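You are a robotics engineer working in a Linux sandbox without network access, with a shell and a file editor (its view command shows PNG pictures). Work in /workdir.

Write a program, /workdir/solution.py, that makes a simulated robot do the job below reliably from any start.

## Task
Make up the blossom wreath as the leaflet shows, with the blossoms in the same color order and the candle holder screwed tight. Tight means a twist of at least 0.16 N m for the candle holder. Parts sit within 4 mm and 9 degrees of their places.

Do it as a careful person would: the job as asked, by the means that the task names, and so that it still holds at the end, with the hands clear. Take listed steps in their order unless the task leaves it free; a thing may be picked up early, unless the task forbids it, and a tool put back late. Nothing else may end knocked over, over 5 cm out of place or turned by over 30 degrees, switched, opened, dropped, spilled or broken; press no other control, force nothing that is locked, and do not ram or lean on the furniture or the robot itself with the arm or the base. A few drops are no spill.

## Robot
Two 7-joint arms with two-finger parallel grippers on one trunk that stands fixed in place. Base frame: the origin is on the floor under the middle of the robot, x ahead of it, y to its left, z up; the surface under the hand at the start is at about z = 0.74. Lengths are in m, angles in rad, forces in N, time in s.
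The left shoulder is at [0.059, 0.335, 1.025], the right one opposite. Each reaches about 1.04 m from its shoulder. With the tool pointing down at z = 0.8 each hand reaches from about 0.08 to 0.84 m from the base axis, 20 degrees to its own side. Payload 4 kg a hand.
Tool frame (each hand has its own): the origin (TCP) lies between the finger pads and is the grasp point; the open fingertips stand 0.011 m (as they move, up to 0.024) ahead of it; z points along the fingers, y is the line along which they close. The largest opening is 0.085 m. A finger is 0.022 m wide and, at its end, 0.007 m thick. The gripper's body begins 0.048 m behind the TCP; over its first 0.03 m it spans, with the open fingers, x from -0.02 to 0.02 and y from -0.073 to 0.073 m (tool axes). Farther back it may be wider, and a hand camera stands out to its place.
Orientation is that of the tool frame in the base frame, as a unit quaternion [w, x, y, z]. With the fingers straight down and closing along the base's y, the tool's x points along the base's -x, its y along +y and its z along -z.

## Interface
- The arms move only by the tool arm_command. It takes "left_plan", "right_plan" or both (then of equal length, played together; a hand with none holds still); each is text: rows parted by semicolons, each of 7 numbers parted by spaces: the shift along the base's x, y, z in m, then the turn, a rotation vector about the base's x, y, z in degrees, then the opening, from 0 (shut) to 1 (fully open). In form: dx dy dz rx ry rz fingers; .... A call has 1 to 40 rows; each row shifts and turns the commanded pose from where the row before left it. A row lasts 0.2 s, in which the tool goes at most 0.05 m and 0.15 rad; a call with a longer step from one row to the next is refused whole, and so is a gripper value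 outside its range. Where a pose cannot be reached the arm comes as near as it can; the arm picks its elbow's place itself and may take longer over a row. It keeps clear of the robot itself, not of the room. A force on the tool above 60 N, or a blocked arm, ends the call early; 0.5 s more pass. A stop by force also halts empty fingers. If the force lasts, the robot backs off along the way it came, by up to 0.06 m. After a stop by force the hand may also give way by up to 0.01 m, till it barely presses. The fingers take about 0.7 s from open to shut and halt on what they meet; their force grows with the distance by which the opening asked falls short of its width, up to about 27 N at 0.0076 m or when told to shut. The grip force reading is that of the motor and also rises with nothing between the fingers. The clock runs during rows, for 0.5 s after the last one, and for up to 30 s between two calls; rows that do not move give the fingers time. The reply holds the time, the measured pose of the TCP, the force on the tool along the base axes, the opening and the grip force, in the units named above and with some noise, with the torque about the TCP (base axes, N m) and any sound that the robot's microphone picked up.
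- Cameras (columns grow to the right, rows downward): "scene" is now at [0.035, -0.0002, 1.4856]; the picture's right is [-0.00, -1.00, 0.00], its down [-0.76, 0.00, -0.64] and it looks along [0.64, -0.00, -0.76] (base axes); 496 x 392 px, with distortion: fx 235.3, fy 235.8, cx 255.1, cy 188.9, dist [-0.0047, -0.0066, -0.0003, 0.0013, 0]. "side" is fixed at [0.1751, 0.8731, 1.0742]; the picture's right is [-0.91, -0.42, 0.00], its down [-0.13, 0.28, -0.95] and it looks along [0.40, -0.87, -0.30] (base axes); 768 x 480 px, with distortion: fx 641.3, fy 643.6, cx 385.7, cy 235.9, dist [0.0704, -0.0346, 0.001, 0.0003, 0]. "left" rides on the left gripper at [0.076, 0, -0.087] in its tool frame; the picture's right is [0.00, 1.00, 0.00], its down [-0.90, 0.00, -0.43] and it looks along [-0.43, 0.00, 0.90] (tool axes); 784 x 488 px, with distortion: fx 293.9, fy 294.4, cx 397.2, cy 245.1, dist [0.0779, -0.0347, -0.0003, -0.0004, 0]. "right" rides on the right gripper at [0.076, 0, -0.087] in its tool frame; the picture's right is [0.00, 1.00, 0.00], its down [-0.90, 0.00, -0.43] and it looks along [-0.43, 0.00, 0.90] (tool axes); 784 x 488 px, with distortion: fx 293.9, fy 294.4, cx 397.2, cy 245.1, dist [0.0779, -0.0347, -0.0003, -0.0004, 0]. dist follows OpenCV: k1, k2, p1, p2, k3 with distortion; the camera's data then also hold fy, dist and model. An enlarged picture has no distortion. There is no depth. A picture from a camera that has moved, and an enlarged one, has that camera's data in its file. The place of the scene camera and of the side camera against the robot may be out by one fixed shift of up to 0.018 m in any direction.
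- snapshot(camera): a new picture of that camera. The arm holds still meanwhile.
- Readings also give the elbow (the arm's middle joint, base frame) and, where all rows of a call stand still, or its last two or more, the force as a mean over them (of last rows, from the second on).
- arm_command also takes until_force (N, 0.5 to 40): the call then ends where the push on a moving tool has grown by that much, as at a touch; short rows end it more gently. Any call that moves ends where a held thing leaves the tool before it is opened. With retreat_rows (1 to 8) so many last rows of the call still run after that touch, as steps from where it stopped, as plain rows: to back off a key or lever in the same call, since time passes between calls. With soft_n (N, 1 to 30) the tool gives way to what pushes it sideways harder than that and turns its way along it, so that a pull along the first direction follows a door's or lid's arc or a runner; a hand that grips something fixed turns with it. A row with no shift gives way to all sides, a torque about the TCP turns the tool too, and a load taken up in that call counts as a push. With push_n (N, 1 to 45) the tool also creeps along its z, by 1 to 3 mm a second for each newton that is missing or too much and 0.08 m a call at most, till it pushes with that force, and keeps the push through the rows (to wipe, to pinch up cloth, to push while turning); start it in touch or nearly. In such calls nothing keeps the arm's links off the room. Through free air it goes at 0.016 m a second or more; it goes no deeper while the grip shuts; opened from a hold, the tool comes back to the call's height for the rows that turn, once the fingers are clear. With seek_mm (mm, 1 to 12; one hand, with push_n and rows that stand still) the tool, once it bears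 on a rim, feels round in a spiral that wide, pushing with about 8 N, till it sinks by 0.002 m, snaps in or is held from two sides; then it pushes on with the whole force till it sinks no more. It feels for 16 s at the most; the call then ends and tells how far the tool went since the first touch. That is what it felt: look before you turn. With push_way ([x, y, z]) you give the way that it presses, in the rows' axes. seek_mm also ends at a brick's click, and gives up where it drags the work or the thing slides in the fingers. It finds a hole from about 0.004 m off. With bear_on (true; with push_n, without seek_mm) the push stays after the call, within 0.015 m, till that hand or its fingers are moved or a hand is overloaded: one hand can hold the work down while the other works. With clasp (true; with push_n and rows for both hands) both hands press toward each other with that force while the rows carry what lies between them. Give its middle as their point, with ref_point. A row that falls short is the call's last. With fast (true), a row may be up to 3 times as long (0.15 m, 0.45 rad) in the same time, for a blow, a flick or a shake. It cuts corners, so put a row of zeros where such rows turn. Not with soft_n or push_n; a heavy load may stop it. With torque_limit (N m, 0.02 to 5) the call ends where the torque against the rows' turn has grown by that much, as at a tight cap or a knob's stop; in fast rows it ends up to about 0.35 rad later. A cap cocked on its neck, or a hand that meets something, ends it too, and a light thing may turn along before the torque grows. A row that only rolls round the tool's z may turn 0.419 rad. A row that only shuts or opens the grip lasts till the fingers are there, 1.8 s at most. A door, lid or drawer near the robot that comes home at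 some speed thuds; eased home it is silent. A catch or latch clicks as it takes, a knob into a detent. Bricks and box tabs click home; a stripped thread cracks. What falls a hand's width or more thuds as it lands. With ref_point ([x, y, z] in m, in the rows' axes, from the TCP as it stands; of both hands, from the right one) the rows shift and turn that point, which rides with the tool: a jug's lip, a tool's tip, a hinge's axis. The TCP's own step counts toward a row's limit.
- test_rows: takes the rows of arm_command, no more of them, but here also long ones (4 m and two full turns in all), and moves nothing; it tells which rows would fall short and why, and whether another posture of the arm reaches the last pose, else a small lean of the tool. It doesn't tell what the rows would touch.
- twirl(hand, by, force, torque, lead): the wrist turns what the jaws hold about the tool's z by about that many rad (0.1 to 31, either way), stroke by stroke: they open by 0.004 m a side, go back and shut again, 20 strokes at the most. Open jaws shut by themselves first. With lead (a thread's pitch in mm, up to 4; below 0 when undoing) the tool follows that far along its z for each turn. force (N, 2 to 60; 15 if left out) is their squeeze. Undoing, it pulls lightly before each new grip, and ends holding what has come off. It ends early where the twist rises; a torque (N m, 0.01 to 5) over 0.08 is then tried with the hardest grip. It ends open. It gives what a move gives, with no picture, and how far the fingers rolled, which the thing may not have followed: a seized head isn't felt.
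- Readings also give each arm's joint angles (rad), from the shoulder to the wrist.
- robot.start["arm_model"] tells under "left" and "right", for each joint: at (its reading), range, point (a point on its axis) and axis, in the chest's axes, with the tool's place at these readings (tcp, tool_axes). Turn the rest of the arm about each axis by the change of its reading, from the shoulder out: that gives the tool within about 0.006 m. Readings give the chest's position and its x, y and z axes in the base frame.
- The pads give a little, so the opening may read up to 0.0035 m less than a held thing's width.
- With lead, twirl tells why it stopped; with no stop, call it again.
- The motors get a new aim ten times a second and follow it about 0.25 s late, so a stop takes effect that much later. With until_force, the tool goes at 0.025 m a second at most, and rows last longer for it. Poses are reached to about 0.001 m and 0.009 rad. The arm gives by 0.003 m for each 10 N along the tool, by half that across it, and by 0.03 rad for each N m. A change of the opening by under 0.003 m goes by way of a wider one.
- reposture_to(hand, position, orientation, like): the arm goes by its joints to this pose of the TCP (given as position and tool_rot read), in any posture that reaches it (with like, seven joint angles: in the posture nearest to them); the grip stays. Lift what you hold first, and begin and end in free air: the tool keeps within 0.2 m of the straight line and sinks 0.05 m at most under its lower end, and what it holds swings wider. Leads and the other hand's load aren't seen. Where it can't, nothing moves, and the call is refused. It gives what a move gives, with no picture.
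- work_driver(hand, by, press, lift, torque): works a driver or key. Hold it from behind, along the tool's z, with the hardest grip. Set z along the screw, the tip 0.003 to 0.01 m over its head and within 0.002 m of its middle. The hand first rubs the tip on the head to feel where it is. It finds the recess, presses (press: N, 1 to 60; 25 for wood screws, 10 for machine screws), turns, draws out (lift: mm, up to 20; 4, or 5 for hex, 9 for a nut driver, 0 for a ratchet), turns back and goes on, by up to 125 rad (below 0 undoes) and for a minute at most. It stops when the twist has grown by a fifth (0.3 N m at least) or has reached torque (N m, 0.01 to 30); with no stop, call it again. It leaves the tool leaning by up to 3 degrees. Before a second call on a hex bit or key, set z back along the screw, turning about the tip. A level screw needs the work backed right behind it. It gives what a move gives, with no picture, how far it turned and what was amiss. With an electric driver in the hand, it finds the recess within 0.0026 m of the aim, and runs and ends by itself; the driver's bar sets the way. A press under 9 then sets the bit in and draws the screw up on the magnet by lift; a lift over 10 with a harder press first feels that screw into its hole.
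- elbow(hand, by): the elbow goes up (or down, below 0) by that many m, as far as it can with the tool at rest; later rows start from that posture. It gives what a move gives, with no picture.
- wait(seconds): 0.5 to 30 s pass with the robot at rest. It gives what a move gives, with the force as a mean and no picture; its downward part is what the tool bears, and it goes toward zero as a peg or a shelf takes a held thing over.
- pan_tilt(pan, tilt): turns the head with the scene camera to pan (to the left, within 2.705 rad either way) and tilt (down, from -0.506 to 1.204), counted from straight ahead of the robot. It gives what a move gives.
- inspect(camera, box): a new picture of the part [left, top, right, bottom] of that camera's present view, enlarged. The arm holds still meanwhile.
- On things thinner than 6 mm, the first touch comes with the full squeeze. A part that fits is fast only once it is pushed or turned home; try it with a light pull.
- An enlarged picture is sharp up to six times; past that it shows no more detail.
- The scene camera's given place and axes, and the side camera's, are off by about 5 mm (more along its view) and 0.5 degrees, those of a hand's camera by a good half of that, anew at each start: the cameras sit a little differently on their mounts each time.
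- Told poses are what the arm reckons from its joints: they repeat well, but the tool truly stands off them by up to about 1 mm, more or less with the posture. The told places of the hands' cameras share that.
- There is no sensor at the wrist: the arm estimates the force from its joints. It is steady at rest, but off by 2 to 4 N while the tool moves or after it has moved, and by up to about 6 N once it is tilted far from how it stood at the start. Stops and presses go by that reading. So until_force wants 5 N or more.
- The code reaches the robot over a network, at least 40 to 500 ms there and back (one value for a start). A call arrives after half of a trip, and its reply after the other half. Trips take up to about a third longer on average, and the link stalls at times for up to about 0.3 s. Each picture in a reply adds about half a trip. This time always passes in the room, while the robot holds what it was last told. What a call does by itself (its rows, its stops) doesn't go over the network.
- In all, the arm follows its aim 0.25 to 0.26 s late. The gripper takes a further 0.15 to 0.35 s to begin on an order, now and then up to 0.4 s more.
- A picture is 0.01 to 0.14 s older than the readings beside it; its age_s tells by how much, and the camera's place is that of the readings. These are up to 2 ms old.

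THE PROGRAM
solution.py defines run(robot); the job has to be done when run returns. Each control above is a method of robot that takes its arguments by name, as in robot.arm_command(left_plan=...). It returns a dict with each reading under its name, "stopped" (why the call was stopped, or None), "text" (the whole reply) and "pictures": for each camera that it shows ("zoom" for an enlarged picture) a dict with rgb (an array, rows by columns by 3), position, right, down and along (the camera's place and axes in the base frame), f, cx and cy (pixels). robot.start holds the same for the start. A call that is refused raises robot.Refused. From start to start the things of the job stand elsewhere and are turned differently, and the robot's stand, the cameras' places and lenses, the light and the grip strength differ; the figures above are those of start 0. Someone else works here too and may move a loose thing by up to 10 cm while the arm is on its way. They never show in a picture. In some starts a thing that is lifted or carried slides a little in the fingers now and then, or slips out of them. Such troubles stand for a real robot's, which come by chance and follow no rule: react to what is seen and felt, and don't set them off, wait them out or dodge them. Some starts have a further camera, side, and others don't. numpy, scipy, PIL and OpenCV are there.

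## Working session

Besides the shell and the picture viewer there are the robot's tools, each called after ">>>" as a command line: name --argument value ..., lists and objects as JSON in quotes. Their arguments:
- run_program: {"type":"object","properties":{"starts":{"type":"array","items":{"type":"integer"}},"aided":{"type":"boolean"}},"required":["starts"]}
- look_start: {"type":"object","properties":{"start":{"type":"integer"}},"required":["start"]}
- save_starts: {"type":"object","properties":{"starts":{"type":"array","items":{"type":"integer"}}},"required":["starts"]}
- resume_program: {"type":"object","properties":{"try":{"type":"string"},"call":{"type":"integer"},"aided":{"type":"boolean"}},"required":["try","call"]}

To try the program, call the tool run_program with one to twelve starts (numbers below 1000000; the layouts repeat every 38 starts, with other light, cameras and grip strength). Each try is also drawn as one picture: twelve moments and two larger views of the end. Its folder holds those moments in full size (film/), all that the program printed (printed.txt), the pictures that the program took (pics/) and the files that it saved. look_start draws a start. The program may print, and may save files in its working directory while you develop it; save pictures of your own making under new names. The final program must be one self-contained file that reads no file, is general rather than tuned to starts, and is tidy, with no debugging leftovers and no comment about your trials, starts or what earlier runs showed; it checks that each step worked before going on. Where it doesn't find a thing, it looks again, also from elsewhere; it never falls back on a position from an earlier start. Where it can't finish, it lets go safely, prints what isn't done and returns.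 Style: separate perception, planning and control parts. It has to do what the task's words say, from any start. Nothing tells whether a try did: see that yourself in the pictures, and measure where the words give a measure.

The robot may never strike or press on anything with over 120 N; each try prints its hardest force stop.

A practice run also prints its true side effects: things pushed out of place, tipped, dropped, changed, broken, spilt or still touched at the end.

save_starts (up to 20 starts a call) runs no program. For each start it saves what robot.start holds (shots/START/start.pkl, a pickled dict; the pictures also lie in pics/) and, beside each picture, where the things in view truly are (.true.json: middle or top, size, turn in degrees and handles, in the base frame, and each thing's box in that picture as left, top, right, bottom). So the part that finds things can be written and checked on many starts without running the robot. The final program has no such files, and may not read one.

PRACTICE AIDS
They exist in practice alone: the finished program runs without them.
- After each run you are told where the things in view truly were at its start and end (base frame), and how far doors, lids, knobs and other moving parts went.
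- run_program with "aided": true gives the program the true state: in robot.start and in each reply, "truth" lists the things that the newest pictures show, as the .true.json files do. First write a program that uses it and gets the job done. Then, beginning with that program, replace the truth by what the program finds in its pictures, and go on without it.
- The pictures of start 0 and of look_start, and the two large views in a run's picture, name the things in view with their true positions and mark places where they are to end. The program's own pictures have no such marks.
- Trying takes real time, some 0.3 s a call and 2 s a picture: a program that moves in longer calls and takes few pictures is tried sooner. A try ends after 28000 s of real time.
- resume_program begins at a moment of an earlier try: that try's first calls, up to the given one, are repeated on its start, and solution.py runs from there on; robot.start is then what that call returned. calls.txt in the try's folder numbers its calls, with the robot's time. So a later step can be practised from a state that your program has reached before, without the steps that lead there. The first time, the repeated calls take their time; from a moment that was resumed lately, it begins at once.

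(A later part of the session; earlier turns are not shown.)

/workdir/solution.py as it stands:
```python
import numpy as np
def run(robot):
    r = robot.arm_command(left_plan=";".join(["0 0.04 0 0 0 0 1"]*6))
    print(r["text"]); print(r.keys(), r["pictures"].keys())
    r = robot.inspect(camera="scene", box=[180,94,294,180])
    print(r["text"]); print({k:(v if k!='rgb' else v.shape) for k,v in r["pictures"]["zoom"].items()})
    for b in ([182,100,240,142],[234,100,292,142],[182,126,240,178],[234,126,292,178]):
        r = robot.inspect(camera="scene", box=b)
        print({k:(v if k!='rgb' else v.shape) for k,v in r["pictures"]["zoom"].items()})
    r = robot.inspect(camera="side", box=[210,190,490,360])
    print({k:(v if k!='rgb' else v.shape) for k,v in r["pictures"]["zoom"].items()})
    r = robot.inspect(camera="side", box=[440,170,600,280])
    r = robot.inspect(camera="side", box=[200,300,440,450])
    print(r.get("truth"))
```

```bash
cd /workdir; ls -R runs/002_start0; cat runs/002_start0/calls.txt; head -c 5000 runs/002_start0/printed.txt
```

```text
runs/002_start0:
calls.txt
film
film.png
pics
printed.txt
solution.py

runs/002_start0/film:
00_0s.png
01_0s.png
02_0s.png
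03_0s.png
04_0s.png
05_0s.png
06_4s.png
07_4s.png
08_4s.png
09_4s.png
10_4s.png
11_4s.png

runs/002_start0/pics:
000_left.json
000_left.png
000_right.json
000_right.png
000_scene.json
000_scene.png
000_side.json
000_side.png
002_zoom.json
002_zoom.png
003_zoom.json
003_zoom.png
004_zoom.json
004_zoom.png
005_zoom.json
005_zoom.png
006_zoom.json
006_zoom.png
007_zoom.json
007_zoom.png
008_zoom.json
008_zoom.png
009_zoom.json
009_zoom.png
1 2.6 s arm_command
2 2.7 s inspect
3 2.8 s inspect
4 2.9 s inspect
5 3.0 s inspect
6 3.2 s inspect
7 3.3 s inspect
8 3.4 s inspect
9 3.6 s inspect
clock: 2.6
left_position: [0.5057, 0.438, 1.0306]
left_tool_rot: [0.0, 0.0, 1.0, 0.0]
left_contact_force: [-0.3, 1.0, 0.9]
left_ft_torque: [0.01, -0.03, 0.03]
left_opening: 0.0851
left_gripper_force: 0.1
left_joint angles: [-0.754, 0.497, -0.829, 1.422, 0.367, 1.382, 3.058]
left_elbow: [0.1981, 0.47, 1.3973]
right_position: [0.4776, -0.2605, 1.004]
right_tool_rot: [0.0, 0.001, 1.0, 0.0]
right_contact_force: [0.9, 1.4, 1.2]
right_ft_torque: [-0.03, 0.05, 0.12]
right_opening: 0.0851
right_gripper_force: 0.0
right_joint angles: [-0.469, 0.469, -0.946, 1.599, 0.394, 1.276, 2.599]
right_elbow: [0.2221, -0.4211, 1.402]
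left joints allow a turn about the tool's z of: [0.524, -6.283]
chest position: [0.0, -0.0001, 1.0247]
chest axes: [[1.0, 0.0, 0.0], [0.0, 1.0, 0.0], [0.0, 0.0, 1.0]]
head pan, tilt: [-0.002, 0.871]
dict_keys(['stopped', 'text', 'clock', 'left_position', 'left_tool_rot', 'left_contact_force', 'left_ft_torque', 'left_opening', 'left_gripper_force', 'left_joint angles', 'left_elbow', 'right_position', 'right_tool_rot', 'right_contact_force', 'right_ft_torque', 'right_opening', 'right_gripper_force', 'right_joint angles', 'right_elbow', "left joints allow a turn about the tool's z of", 'chest position', 'chest axes', 'head pan, tilt', 'truth', 'pictures']) dict_keys([])
4.34 times; it has an f, cx and cy of its own
{'position': array([ 3.5000e-02, -2.0000e-04,  1.4856e+00]), 'right': array([-0.0022, -1.    ,  0.    ]), 'down': array([-0.7646,  0.0017, -0.6445]), 'along': array([ 0.6445, -0.0014, -0.7646]), 'f': 1021.3, 'cx': 327.1, 'cy': 419.0, 'age_s': 0.03, 'rgb': (388, 496, 3)}
{'position': array([ 3.5000e-02, -2.0000e-04,  1.4856e+00]), 'right': array([-0.0022, -1.    ,  0.    ]), 'down': array([-0.7646,  0.0017, -0.6445]), 'along': array([ 0.6445, -0.0014, -0.7646]), 'f': 2007.3, 'cx': 625.1, 'cy': 772.7, 'age_s': 0.05, 'rgb': (388, 496, 3)}
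{'position': array([ 3.5000e-02, -2.0000e-04,  1.4856e+00]), 'right': array([-0.0022, -1.    ,  0.    ]), 'down': array([-0.7646,  0.0017, -0.6445]), 'along': array([ 0.6445, -0.0014, -0.7646]), 'f': 2010.3, 'cx': 180.6, 'cy': 772.8, 'age_s': 0.047, 'rgb': (388, 496, 3)}
{'position': array([ 3.5000e-02, -2.0000e-04,  1.4856e+00]), 'right': array([-0.0022, -1.    ,  0.    ]), 'down': array([-0.7646,  0.0017, -0.6445]), 'along': array([ 0.6445, -0.0014, -0.7646]), 'f': 1756.5, 'cx': 577.9, 'cy': 469.0, 'age_s': 0.044, 'rgb': (388, 496, 3)}
{'position': array([ 3.5000e-02, -2.0000e-04,  1.4856e+00]), 'right': array([-0.0022, -1.    ,  0.    ]), 'down': array([-0.7646,  0.0017, -0.6445]), 'along': array([ 0.6445, -0.0014, -0.7646]), 'f': 1759.4, 'cx': 189.0, 'cy': 469.1, 'age_s': 0.031, 'rgb': (388, 496, 3)}
{'position': array([0.1751, 0.8731, 1.0742]), 'right': array([-0.9094, -0.416 ,  0.    ]), 'down': array([-0.1266,  0.2767, -0.9526]), 'along': array([ 0.3963, -0.8663, -0.3042]), 'f': 1766.3, 'cx': 481.3, 'cy': 133.2, 'age_s': 0.038, 'rgb': (480, 768, 3)}
[{'name': 'wreath base', 'centre': [0.554, 0.056, 0.764], 'size': [0.27, 0.27, 0.032], 'yaw': -90.0, 'tilt': 0, 'foot_top_z': [0.748, 0.779]}, {'name': 'ring quarter', 'centre': [0.43, 0.382, 0.757], 'size': [0.069, 0.19, 0.018], 'yaw': 0.0, 'tilt': 0, 'foot_top_z': [0.748, 0.766]}, {'name': 'ring quarter', 'centre': [0.506, 0.381, 0.757], 'size': [0.069, 0.19, 0.018], 'yaw': 0.0, 'tilt': 0, 'foot_top_z': [0.748, 0.766]}, {'name': 'ring quarter', 'centre': [0.582, 0.381, 0.757], 'size': [0.069, 0.19, 0.018], 'yaw': 0.0, 'tilt': 0, 'foot_top_z': [0.748, 0.766]}, {'name': 'ring quarter', 'centre': [0.658, 0.38, 0.757], 'size': [0.069, 0.19, 0.018], 'yaw': 0.0, 'tilt': 0, 'foot_top_z': [0.748, 0.766]}, {'name': 'blossom pick',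 'centre': [0.364, -0.041, 0.762], 'size': [0.051, 0.053, 0.044], 'yaw': -101.0, 'tilt': 0, 'foot_top_z': [0.74, 0.784]}, {'name': 'leaf pick', 'centre': [0.419, -0.236, 0.769], 'size': [0.065, 0.067, 0.038], 'yaw': -61.0, 'tilt': 0, 'foot_top_z': [0.75, 0.788]}, {'name': 'blossom pick', 'centre': [0.497, -0.319, 0.772], 'size': [0.051, 0.053, 0.044], 'yaw': -32.0, 'tilt': 0, 'foot_top_z': [0.75, 0.794]}, {'name': 'blossom pick', 'centre': [0.618, -0.398, 0.762], 'size': [0.051, 0.053, 0.044], 'yaw': 37.0, 'tilt': 0, 'foot_top_z': [0.74, 0.784]}, {'name': 'leaf pick', 'centre': [0.501, -0.147, 0.769], 'size': [0.065, 0.067, 0.038], 'yaw': 26.0, 'tilt': 0, 'foot_top_z': [0.75, 0.788]}, {'name': 'blossom pick', 'centre': [0.578, -0.149, 0.772], 'size': [0.051, 0.053, 0.044], 'yaw': 55.0, 'tilt': 0, 'foot_top_z': [0.75, 0.794]}, {'name': 'blossom pick', 'centre': [0.577, -0.234, 0.772], 'size': [0.051, 0.053, 0.044], 'yaw': 84.0, 'tilt': 0, 'foot_top_z': [0.75, 0.794]}, {'name': 'leaf pick', 'centre': [0.657, -0.146, 0.769], 'size': [0.065, 0.067, 0.038], 'yaw': 113.0, 'tilt': 0, 'foot_top_z': [0.75, 0.788]}, {'name': 'blossom pick', 'centre': [0.375, -0.328, 0.759], 'size': [0.051, 0.053, 0.044], 'yaw': -123.0, 'tilt': 64, 'foot_top_z': [0.717, 0.801]}, {'name': 'blossom pick', 'centre': [0
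```

View /workdir/runs/002_start0/film.png

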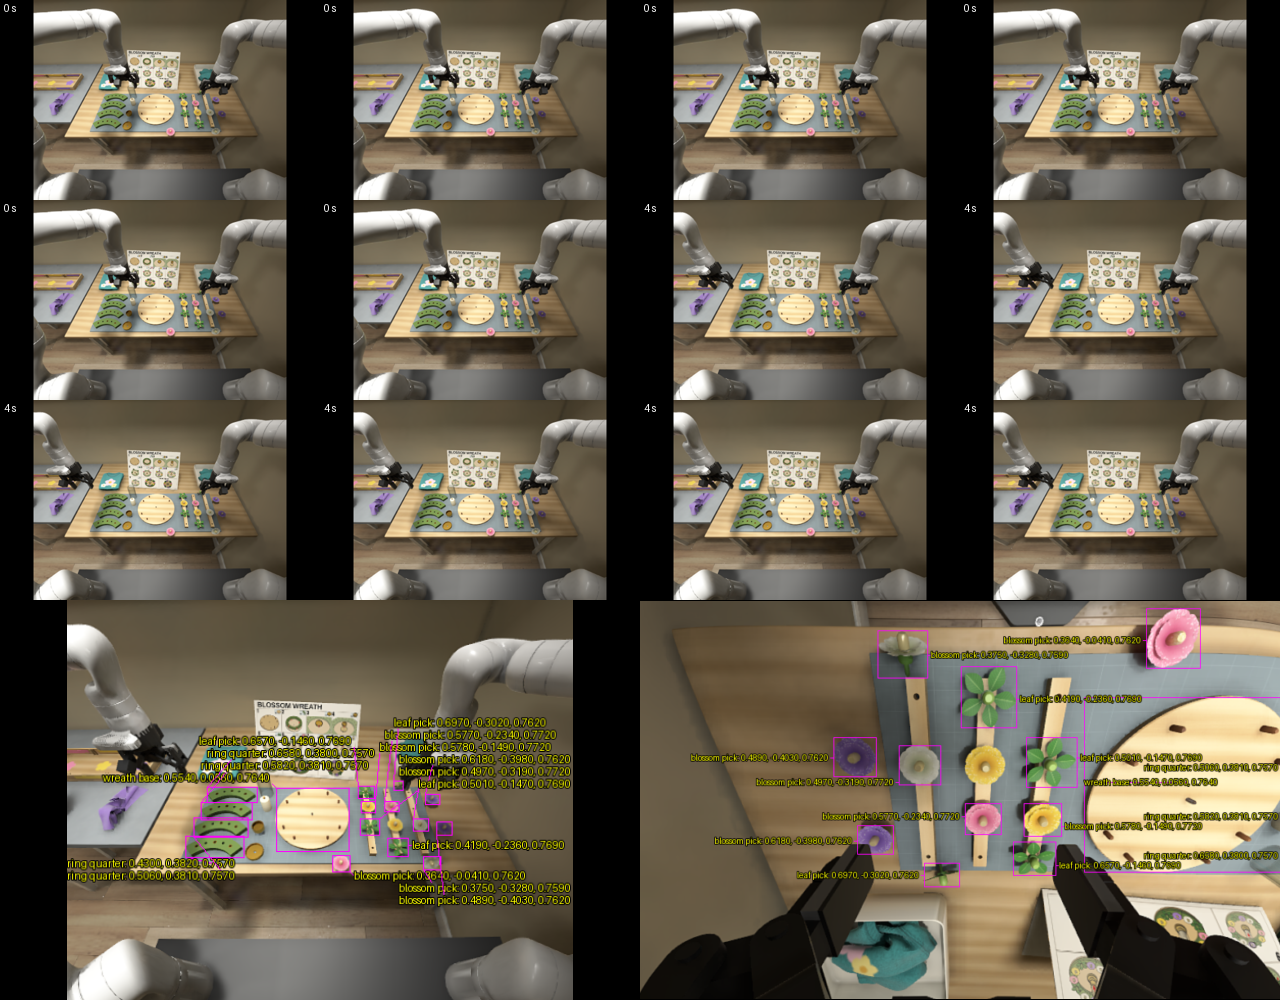

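```bash
cd /workdir; cat > mont.py <<'E'
import sys
from PIL import Image, ImageDraw
def mont(out, files, cols=2, scale=1.0, label=True):
    ims=[Image.open(f).convert('RGB') if isinstance(f,str) else (f if isinstance(f,Image.Image) else Image.fromarray(f)) for f in files]
    ims=[im.resize((int(im.width*scale),int(im.height*scale)),Image.LANCZOS) for im in ims]
    w=max(i.width for i in ims); h=max(i.height for i in ims)
    rows=(len(ims)+cols-1)//cols
    W=Image.new('RGB',(w*cols,h*rows))
    for j,im in enumerate(ims):
        W.paste(im,((j%cols)*w,(j//cols)*h))
        if label and isinstance(files[j],str): ImageDraw.Draw(W).text(((j%cols)*w+2,(j//cols)*h+2),files[j].split('/')[-1],fill=(255,0,0))
    W.save(out)
if __name__=='__main__':
    mont(sys.argv[1],sys.argv[4:],int(sys.argv[2]),float(sys.argv[3]))
E
python3 mont.py v/a.png 2 1.7 runs/002_start0/pics/00[3-6]_zoom.png; python3 mont.py v/b.png 2 1 runs/002_start0/pics/00[7-9]_zoom.png
```

```text
(no output)
```

View /workdir/v/a.png

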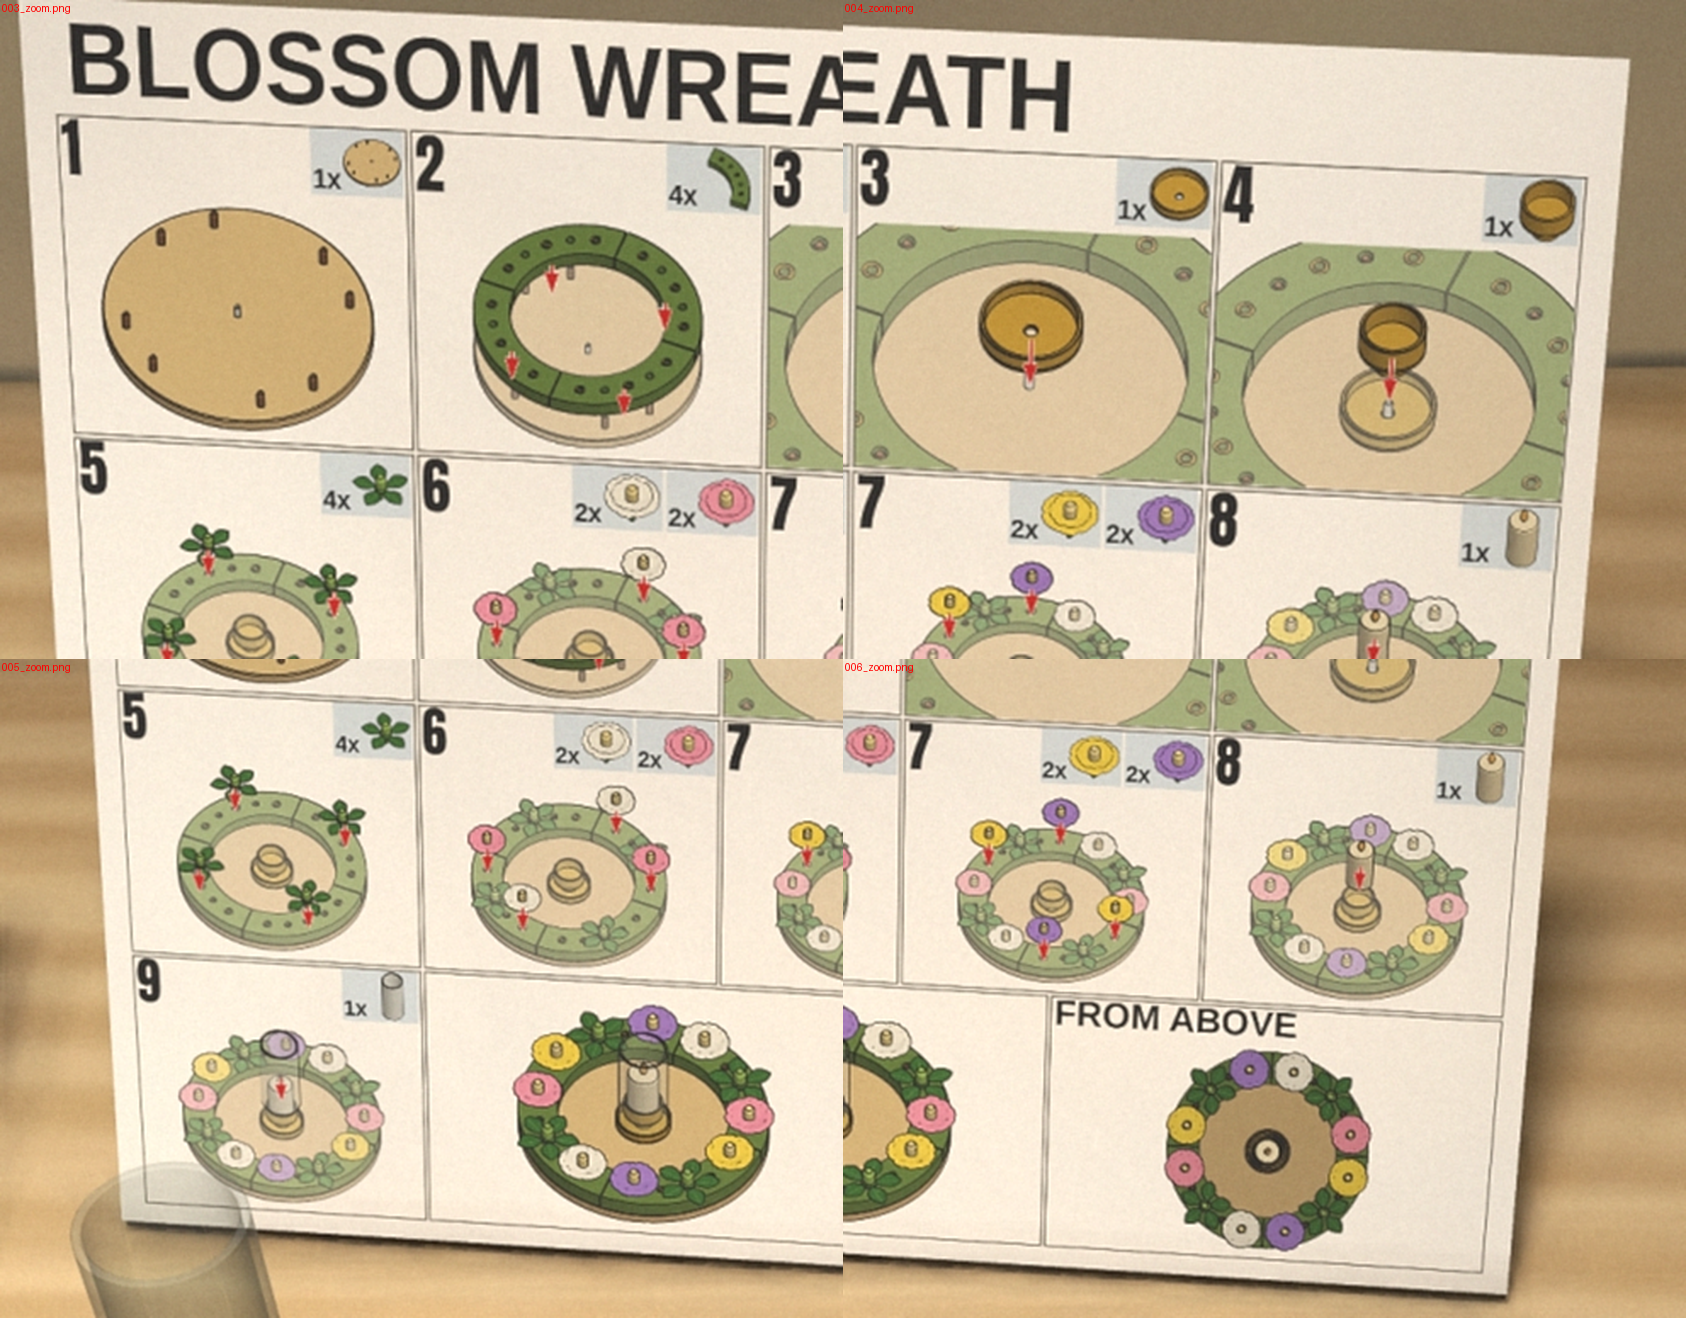

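View /workdir/v/b.png

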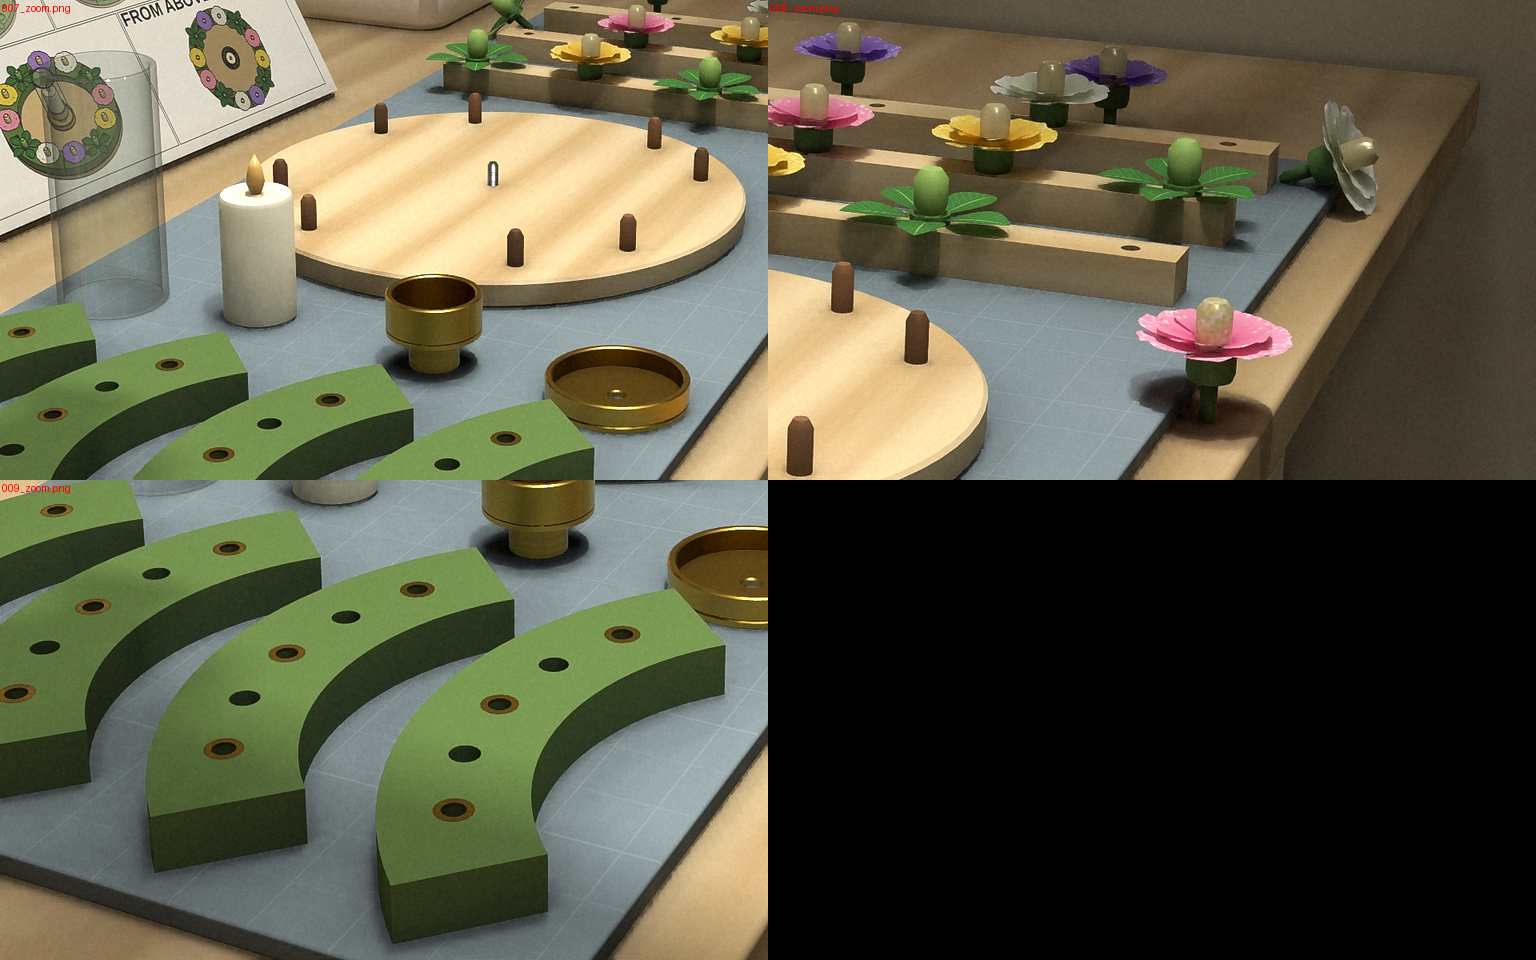

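```bash
cd /workdir; python3 -c "
import json,pickle,glob
for i in range(20):
    d=pickle.load(open(f'shots/{i}/start.pkl','rb'))
    T={}
    for f in glob.glob(f'shots/{i}/pics/*.true.json'):
        for t in json.load(open(f))['things']: T[(t['name'],tuple(t['centre']))]=t
    T=list(T.values())
    b=[t for t in T if t['name']=='wreath base'][0]
    print(i,len(T),set(t['name'] for t in T)-{'wreath base','ring quarter','leaf pick','blossom pick'},'base',b['centre'],b['yaw'],b['foot_top_z'],'L',d['left_position'],'R',d['right_position'],d['chest position'],list(d['pictures']), d['pictures']['left']['f'],d['pictures']['left']['rgb'].shape)
    print('    tilted',[(t['name'][:4],t['centre'],t['yaw'],t['tilt']) for t in T if t['tilt']>0])
    P=[t['centre'] for t in T if 'pick' in t['name']]
    print('    x',min(p[0] for p in P),max(p[0] for p in P),'y',min(p[1] for p in P),max(p[1] for p in P), set((t['name'][:4],t['centre'][2]) for t in T if 'pick' in t['name']))
"

```

```text
0 16 set() base [0.554, 0.056, 0.764] -90.0 [0.748, 0.779] L [0.5056, 0.1995, 1.0306] R [0.4776, -0.2605, 1.004] [0.0, -0.0001, 1.0247] ['scene', 'right', 'left', 'side'] 293.9 (488, 784, 3)
    tilted [('blos', [0.375, -0.328, 0.759], -123.0, 64), ('leaf', [0.697, -0.302, 0.762], -82.0, 50)]
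    x 0.364 0.697 y -0.403 -0.041 {('blos', 0.759), ('blos', 0.772), ('leaf', 0.769), ('leaf', 0.762), ('blos', 0.762)}
1 16 set() base [0.565, -0.05, 0.764] -90.0 [0.748, 0.779] L [0.45, 0.0961, 1.0585] R [0.4705, -0.2714, 1.0158] [-0.0, 0.0001, 1.0248] ['scene', 'right', 'left', 'side'] 293.9 (488, 784, 3)
    tilted [('blos', [0.665, -0.456, 0.762], -78.0, 52)]
    x 0.385 0.769 y -0.521 -0.252 {('blos', 0.77), ('blos', 0.772), ('leaf', 0.767), ('leaf', 0.769), ('blos', 0.762)}
2 16 set() base [0.515, -0.05, 0.764] -90.0 [0.748, 0.779] L [0.537, 0.0827, 0.9985] R [0.4492, -0.3063, 1.0619] [0.0001, -0.0001, 1.0247] ['scene', 'right', 'left', 'side'] 293.9 (488, 784, 3)
    tilted [('leaf', [0.651, -0.44, 0.767], -70.0, 1)]
    x 0.324 0.651 y -0.516 -0.087 {('leaf', 0.759), ('blos', 0.77), ('blos', 0.772), ('leaf', 0.767), ('blos', 0.762)}
3 16 set() base [0.415, 0.0, 0.764] -90.0 [0.748, 0.779] L [0.4445, 0.1189, 1.0367] R [0.4905, -0.2341, 0.9991] [0.0001, 0.0001, 1.0247] ['scene', 'right', 'left', 'side'] 293.9 (488, 784, 3)
    tilted [('blos', [0.255, -0.203, 0.772], 2.0, 6)]
    x 0.25 0.554 y -0.466 -0.202 {('blos', 0.77), ('leaf', 0.769), ('blos', 0.762), ('blos', 0.772)}
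4 16 set() base [0.465, -0.05, 0.764] -90.0 [0.748, 0.779] L [0.4467, 0.1112, 1.039] R [0.4754, -0.4083, 1.0633] [0.0, 0.0002, 1.0249] ['scene', 'right', 'left', 'side'] 293.9 (488, 784, 3)
    tilted []
    x 0.286 0.569 y -0.521 -0.123 {('blos', 0.77), ('blos', 0.772), ('leaf', 0.767), ('leaf', 0.769), ('blos', 0.762)}
5 16 set() base [0.465, -0.05, 0.764] -90.0 [0.748, 0.779] L [0.4427, 0.1237, 1.0409] R [0.4225, -0.3421, 1.0939] [0.0002, -0.0002, 1.0247] ['scene', 'right', 'left', 'side'] 293.9 (488, 784, 3)
    tilted []
    x 0.278 0.66 y -0.524 -0.228 {('leaf', 0.759), ('blos', 0.77), ('blos', 0.772), ('leaf', 0.769), ('blos', 0.762)}
6 16 set() base [0.475, -0.047, 0.764] -90.0 [0.748, 0.779] L [0.5828, 0.0524, 1.0311] R [0.477, -0.4074, 1.0196] [-0.0, 0.0002, 1.0248] ['scene', 'right', 'left', 'side'] 293.9 (488, 784, 3)
    tilted [('blos', [0.336, -0.231, 0.763], -13.0, 52), ('leaf', [0.594, -0.361, 0.765], 44.0, 37)]
    x 0.314 0.596 y -0.518 -0.231 {('blos', 0.77), ('blos', 0.763), ('blos', 0.772), ('leaf', 0.765), ('leaf', 0.769), ('blos', 0.762)}
7 16 set() base [0.565, 0.0, 0.764] -90.0 [0.748, 0.779] L [0.515, 0.1738, 0.9936] R [0.4254, -0.1739, 1.0681] [-0.0, 0.0, 1.0248] ['scene', 'right', 'left', 'side'] 293.9 (488, 784, 3)
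    tilted []
    x 0.376 0.702 y -0.476 -0.169 {('leaf', 0.759), ('blos', 0.77), ('blos', 0.772), ('leaf', 0.769), ('blos', 0.762)}
8 16 set() base [0.465, -0.1, 0.764] -90.0 [0.748, 0.779] L [0.4456, 0.113, 1.0712] R [0.4933, -0.3975, 1.0528] [-0.0, 0.0001, 1.0246] ['scene', 'right', 'left', 'side'] 293.9 (488, 784, 3)
    tilted [('blos', [0.289, -0.041, 0.758], -97.0, 41), ('leaf', [0.302, -0.376, 0.767], -170.0, 12), ('leaf', [0.596, -0.401, 0.768], -100.0, 12)]
    x 0.289 0.596 y -0.561 -0.041 {('leaf', 0.768), ('blos', 0.772), ('leaf', 0.767), ('leaf', 0.769), ('blos', 0.758), ('blos', 0.762)}
9 16 set() base [0.515, 0.0, 0.764] -90.0 [0.748, 0.779] L [0.4386, 0.139, 1.0899] R [0.4216, -0.1837, 1.0718] [0.0001, -0.0, 1.0246] ['scene', 'right', 'left', 'side'] 293.9 (488, 784, 3)
    tilted []
    x 0.329 0.711 y -0.455 -0.104 {('leaf', 0.759), ('blos', 0.77), ('blos', 0.772), ('leaf', 0.769), ('blos', 0.762)}
10 16 set() base [0.515, 0.05, 0.764] -90.0 [0.748, 0.779] L [0.4892, 0.2357, 1.0276] R [0.408, -0.2123, 1.0821] [-0.0, 0.0001, 1.0248] ['scene', 'right', 'left', 'side'] 293.9 (488, 784, 3)
    tilted [('leaf', [0.663, -0.298, 0.764], -148.0, 50)]
    x 0.331 0.663 y -0.419 -0.152 {('leaf', 0.769), ('blos', 0.762), ('blos', 0.772), ('leaf', 0.764)}
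11 16 set() base [0.565, 0.1, 0.764] -90.0 [0.748, 0.779] L [0.4891, 0.2368, 1.0658] R [0.517, -0.1671, 1.0281] [-0.0, 0.0001, 1.0248] ['scene', 'right', 'left', 'side'] 293.9 (488, 784, 3)
    tilted [('blos', [0.664, -0.259, 0.771], 111.0, 6)]
    x 0.375 0.773 y -0.373 -0.017 {('leaf', 0.759), ('blos', 0.77), ('blos', 0.772), ('leaf', 0.769), ('blos', 0.771), ('blos', 0.762)}
12 16 set() base [0.565, 0.1, 0.764] -90.0 [0.748, 0.779] L [0.5077, 0.1949, 1.0225] R [0.5054, -0.1998, 1.0551] [0.0001, 0.0001, 1.0249] ['scene', 'right', 'left', 'side'] 293.9 (488, 784, 3)
    tilted []
    x 0.376 0.754 y -0.372 0.062 {('leaf', 0.759), ('blos', 0.77), ('blos', 0.772), ('leaf', 0.769), ('blos', 0.762)}
13 16 set() base [0.415, 0.05, 0.764] -90.0 [0.748, 0.779] L [0.4327, 0.155, 1.0805] R [0.4198, -0.1879, 1.0759] [0.0, -0.0, 1.0247] ['scene', 'right', 'left', 'side'] 293.9 (488, 784, 3)
    tilted [('blos', [0.584, -0.335, 0.754], 12.0, 52), ('leaf', [0.4, -0.132, 0.767], 0.0, 1)]
    x 0.232 0.584 y -0.416 -0.01 {('blos', 0.77), ('blos', 0.754), ('leaf', 0.767), ('leaf', 0.769), ('blos', 0.762)}
14 16 set() base [0.415, -0.05, 0.764] -90.0 [0.748, 0.779] L [0.3734, 0.0431, 1.0474] R [0.4572, -0.4169, 1.0314] [-0.0, 0.0002, 1.0248] ['scene', 'right', 'left', 'side'] 293.9 (488, 784, 3)
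    tilted []
    x 0.223 0.561 y -0.509 -0.184 {('blos', 0.77), ('blos', 0.772), ('leaf', 0.767), ('leaf', 0.769), ('blos', 0.762)}
15 16 set() base [0.565, 0.0, 0.764] -90.0 [0.748, 0.779] L [0.3737, 0.0487, 1.0353] R [0.448, -0.3076, 1.0476] [0.0001, 0.0001, 1.0249] ['scene', 'right', 'left', 'side'] 293.9 (488, 784, 3)
    tilted []
    x 0.423 0.674 y -0.473 -0.183 {('leaf', 0.759), ('blos', 0.77), ('blos', 0.772), ('leaf', 0.767), ('leaf', 0.769), ('blos', 0.762)}
16 16 set() base [0.465, -0.05, 0.764] -90.0 [0.748, 0.779] L [0.4438, 0.1198, 1.0521] R [0.5254, -0.3128, 1.0016] [-0.0002, 0.0001, 1.025] ['scene', 'right', 'left', 'side'] 293.9 (488, 784, 3)
    tilted [('leaf', [0.314, -0.402, 0.767], 10.0, 1)]
    x 0.272 0.584 y -0.517 -0.186 {('blos', 0.77), ('blos', 0.772), ('leaf', 0.767), ('leaf', 0.769), ('blos', 0.762)}
17 16 set() base [0.415, -0.1, 0.764] -90.0 [0.748, 0.779] L [0.5427, 0.0201, 1.0634] R [0.4447, -0.4422, 1.0385] [0.0001, 0.0002, 1.0249] ['scene', 'right', 'left', 'side'] 293.9 (488, 784, 3)
    tilted []
    x 0.236 0.608 y -0.573 -0.302 {('leaf', 0.759), ('blos', 0.77), ('blos', 0.772), ('leaf', 0.769), ('blos', 0.762)}
18 16 set() base [0.415, -0.1, 0.764] -90.0 [0.748, 0.779] L [0.5377, -0.0771, 1.0161] R [0.4122, -0.4731, 1.097] [0.0, 0.0, 1.0247] ['scene', 'right', 'left', 'side'] 293.9 (488, 784, 3)
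    tilted []
    x 0.228 0.519 y -0.559 -0.135 {('leaf', 0.767), ('leaf', 0.769), ('blos', 0.762), ('blos', 0.772)}
19 16 set() base [0.465, 0.0, 0.764] -90.0 [0.748, 0.779] L [0.5188, 0.1613, 1.0309] R [0.4215, -0.1834, 1.0927] [0.0002, 0.0001, 1.0247] ['scene', 'right', 'left', 'side'] 293.9 (488, 784, 3)
    tilted [('leaf', [0.379, -0.324, 0.763], -133.0, 36)]
    x 0.297 0.577 y -0.459 -0.195 {('blos', 0.77), ('leaf', 0.763), ('blos', 0.772), ('leaf', 0.769), ('blos', 0.762)}
```

```bash
cd /workdir; python3 mont.py v/a.png 4 0.6 $(for i in $(seq 0 19); do echo shots/$i/pics/000_side.png; done)
```

```text
(no output)
```

View /workdir/v/a.png

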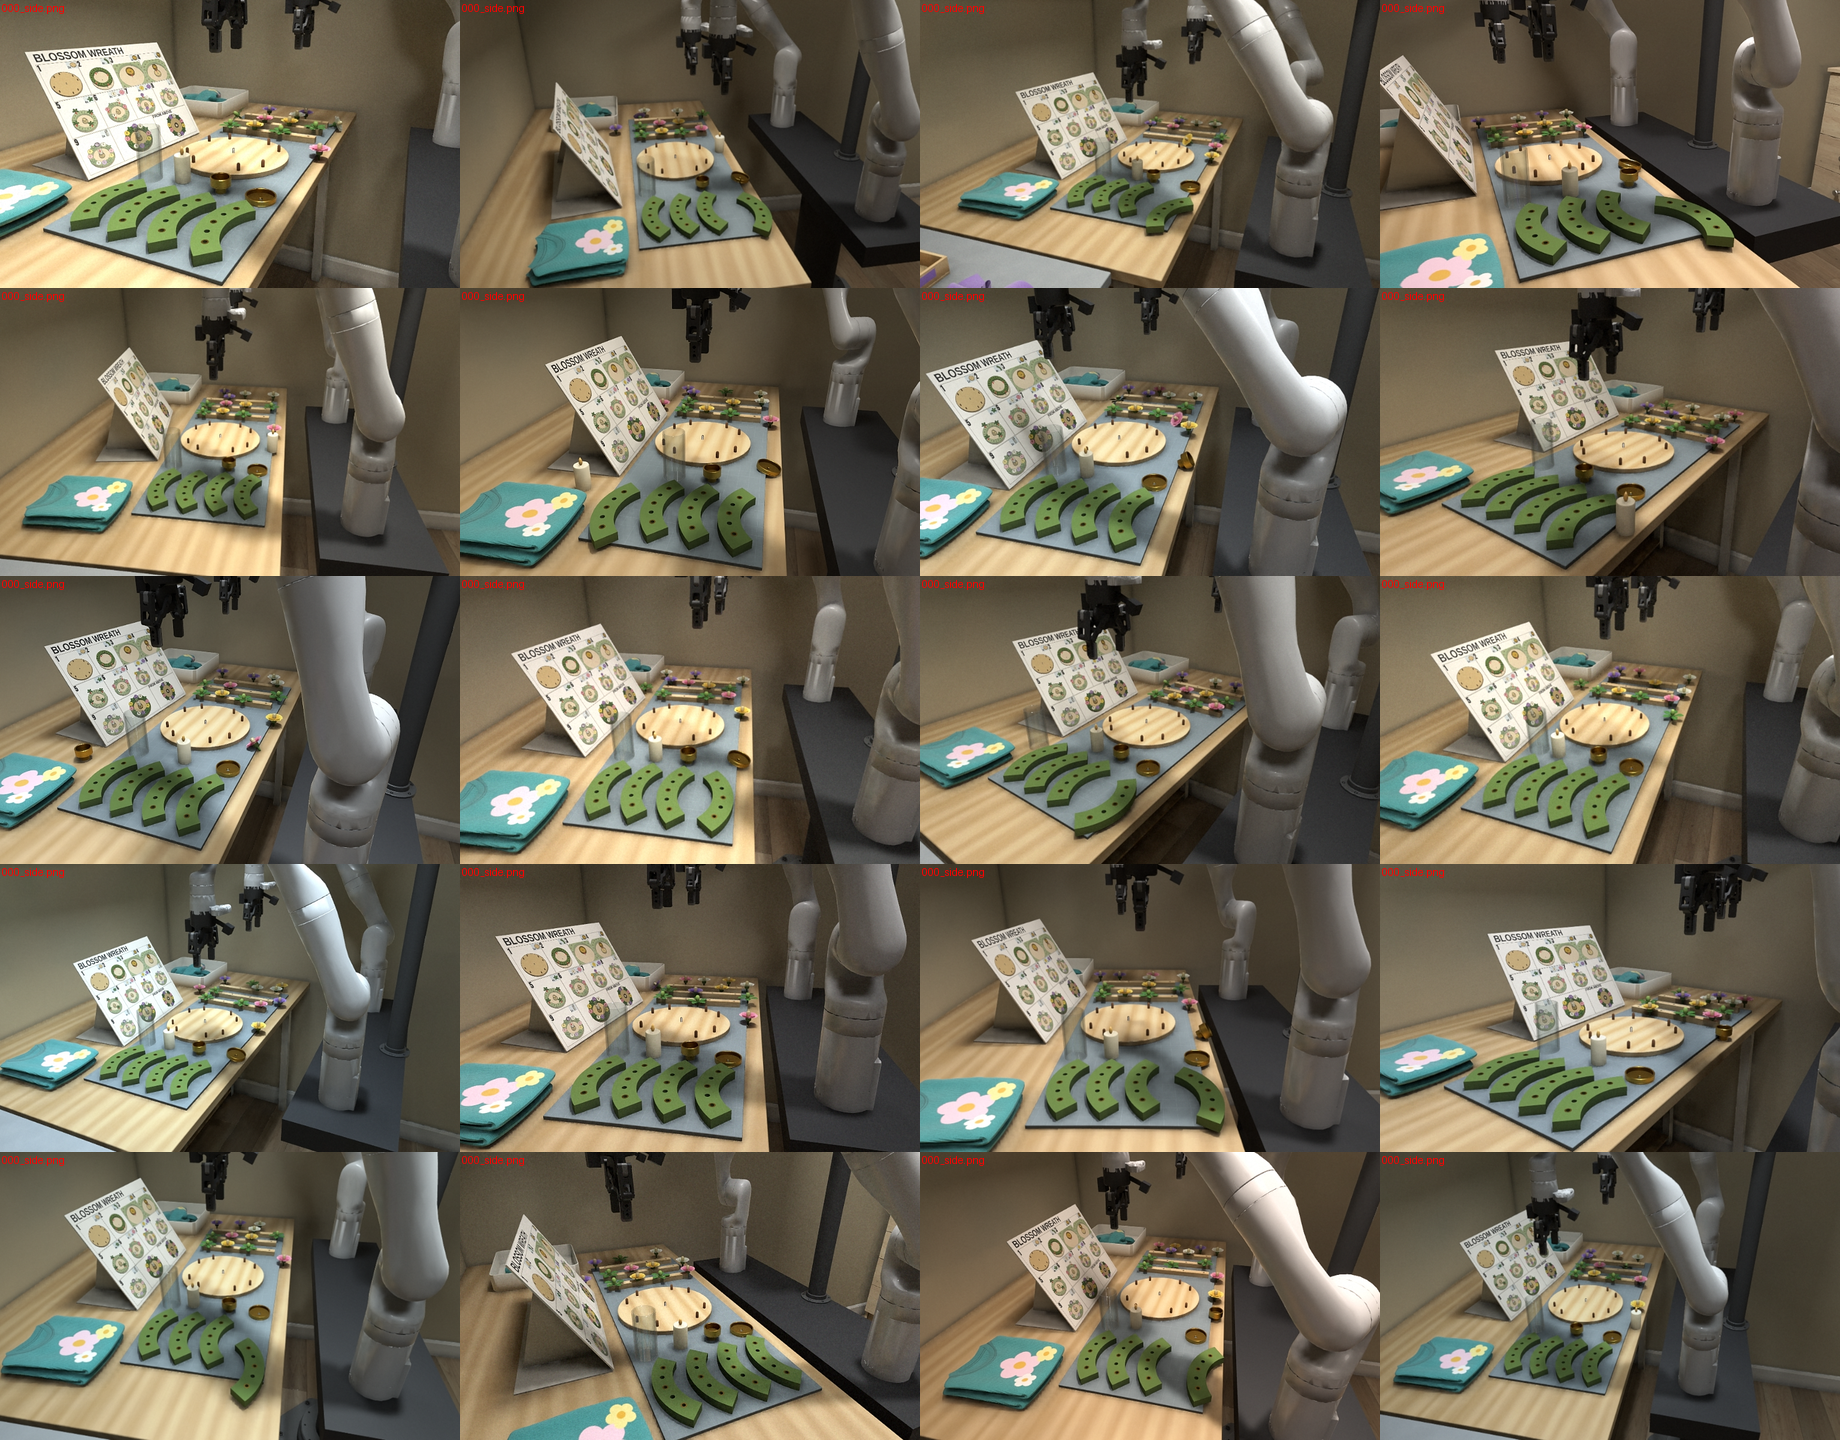

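```bash
cd /workdir; mkdir -p dev; cat > dev/lib0.py <<'E'
import numpy as np, pickle, time, os
from scipy.spatial.transform import Rotation as Rot
def quat(q): return Rot.from_quat([q[1],q[2],q[3],q[0]]).as_matrix()
def rv(v): return Rot.from_rotvec(v).as_matrix()
def down(yaw_deg):
    a=np.radians(yaw_deg); x=np.array([np.cos(a),np.sin(a),0]); z=np.array([0,0,-1.])
    return np.c_[x,np.cross(z,x),z]
class B:
    def __init__(s,robot):
        s.r=robot; s.last=robot.start; s.g={h:min(1,s.last[h+'_opening']/0.085) for h in('left','right')}; s.log=[]
    def pose(s,h): return np.array(s.last[h+'_position']),quat(s.last[h+'_tool_rot'])
    def show(s,h,tag=''):
        l=s.last; print(tag,l['clock'],l[h+'_position'],l[h+'_tool_rot'],'F',l[h+'_contact_force'],'T',l[h+'_ft_torque'],'o',l[h+'_opening'],l[h+'_gripper_force'],'q',l[h+'_joint angles'],l['stopped'])
    def rows(s,h,rows,**k):
        s.last=s.r.arm_command(**{h+'_plan':';'.join(' '.join('%.6f'%x for x in r) for r in rows)},**k); return s.last
    def go(s,h,p=None,R=None,g=None,step=0.03,astep=0.14,hold=0,**k):
        p0,R0=s.pose(h); p=p0 if p is None else np.array(p); R=R0 if R is None else R
        if g is not None: s.g[h]=g
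        w=Rot.from_matrix(R@R0.T).as_rotvec()
        n=int(max(1,np.ceil(np.linalg.norm(p-p0)/step),np.ceil(np.linalg.norm(w)/astep)))
        return s.rows(h,[[*((p-p0)/n),*np.degrees(w/n),s.g[h]]]*n+[[0]*6+[s.g[h]]]*hold,**k)
    def grip(s,h,w,n=1):
        s.g[h]=w/0.085; return s.rows(h,[[0]*6+[s.g[h]]]*n)
    def snap(s,c,tag=''):
        r=s.r.snapshot(camera=c); s.log.append((tag,c,r['pictures'][c],{k:v for k,v in {**s.last,**r}.items() if k!='pictures'})); return r
    def zoom(s,c,box,tag=''):
        r=s.r.inspect(camera=c,box=[int(b) for b in box]); s.log.append((tag,c,r['pictures']['zoom'],{k:v for k,v in {**s.last,**r}.items() if k!='pictures'})); return r
    def zoomat(s,h,P,rad,tag=''):
        p,R=s.pose(h); c=p+R@[0.076,0,-0.087]; M=R@np.array([[0,1,0],[-0.903,0,-0.43],[-0.43,0,0.903]]).T
        v=M.T@(np.array(P)-c); u=294*v[:2]/v[2]+[397,245]; r=max(41,294*rad*np.linalg.norm(v)/v[2]**2)
        return s.zoom(h,[max(0,u[0]-r*1.6),max(0,u[1]-r),min(784,u[0]+r*1.6),min(488,u[1]+r)],tag)
    def save(s): pickle.dump(s.log,open('log.pkl','wb'))
E
cat dev/lib0.py > solution.py; cat >> solution.py <<'E'
def run(robot):
    b=B(robot); print(os.getcwd())
    t=time.time()
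    b.rows('left',[[0,0.04,0,0,0,0,1]]*4); b.show('left')
    b.rows('left',[[0,0,0,0,0,0,1]]*1); b.show('left')
    b.rows('left',[[0,0,0,0,0,0,1]]*3); b.show('left')
    r=b.snap('left','first'); print(r['text'], r.keys())
    print(robot.test_rows(left_plan="0 0 0 0 0 -200 1;0.6 0 0 0 0 0 1"))
    print('t',time.time()-t)
    for yaw in (180,240,300,0,60,120):
        b.go('left',[0.54,0.38,0.88],down(yaw),hold=3); b.show('left',yaw); b.snap('left','cal')
    for p,R in (([0.50,0.42,0.98],down(60)),([0.60,0.34,0.98],down(0)),([0.54,0.38,0.90],rv([0.4,0,0])@down(0)),([0.54,0.38,0.90],rv([-0.4,0,0])@down(0)),([0.54,0.38,0.90],rv([0,-0.5,0])@down(0))):
        b.go('left',p,R,hold=3); b.show('left'); b.snap('left','cal')
    print('t',time.time()-t)
    parts={'dish':[0.42,0.235,0.753],'cup':[0.505,0.24,0.765],'candle':[0.59,0.228,0.785],'glass':[0.66,0.24,0.80]}
    for n,P in parts.items():
        for yaw in (0,-90):
            R=down(yaw); b.go('left',np.array([P[0],P[1],0.90]),R,hold=3); b.show('left',n); b.zoomat('left',P,0.07 if n=='glass' else 0.04,n)
    for yaw in (-90,0,90):
        b.go('left',[0.554,0.056,0.92],down(yaw),hold=3); b.show('left'); b.snap('left','base'); b.zoomat('left',[0.554,0.056,0.765],0.02,'stud')
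    print('t',time.time()-t)
    for box in ([400,295,470,355],[340,275,400,335],[275,235,335,315],[215,195,285,315],[372,238,402,266],[505,225,565,280],[440,192,500,232],[535,185,585,230]):
        b.zoom('side',box,'side')
    b.save()
E
```

```text
(no output)
```

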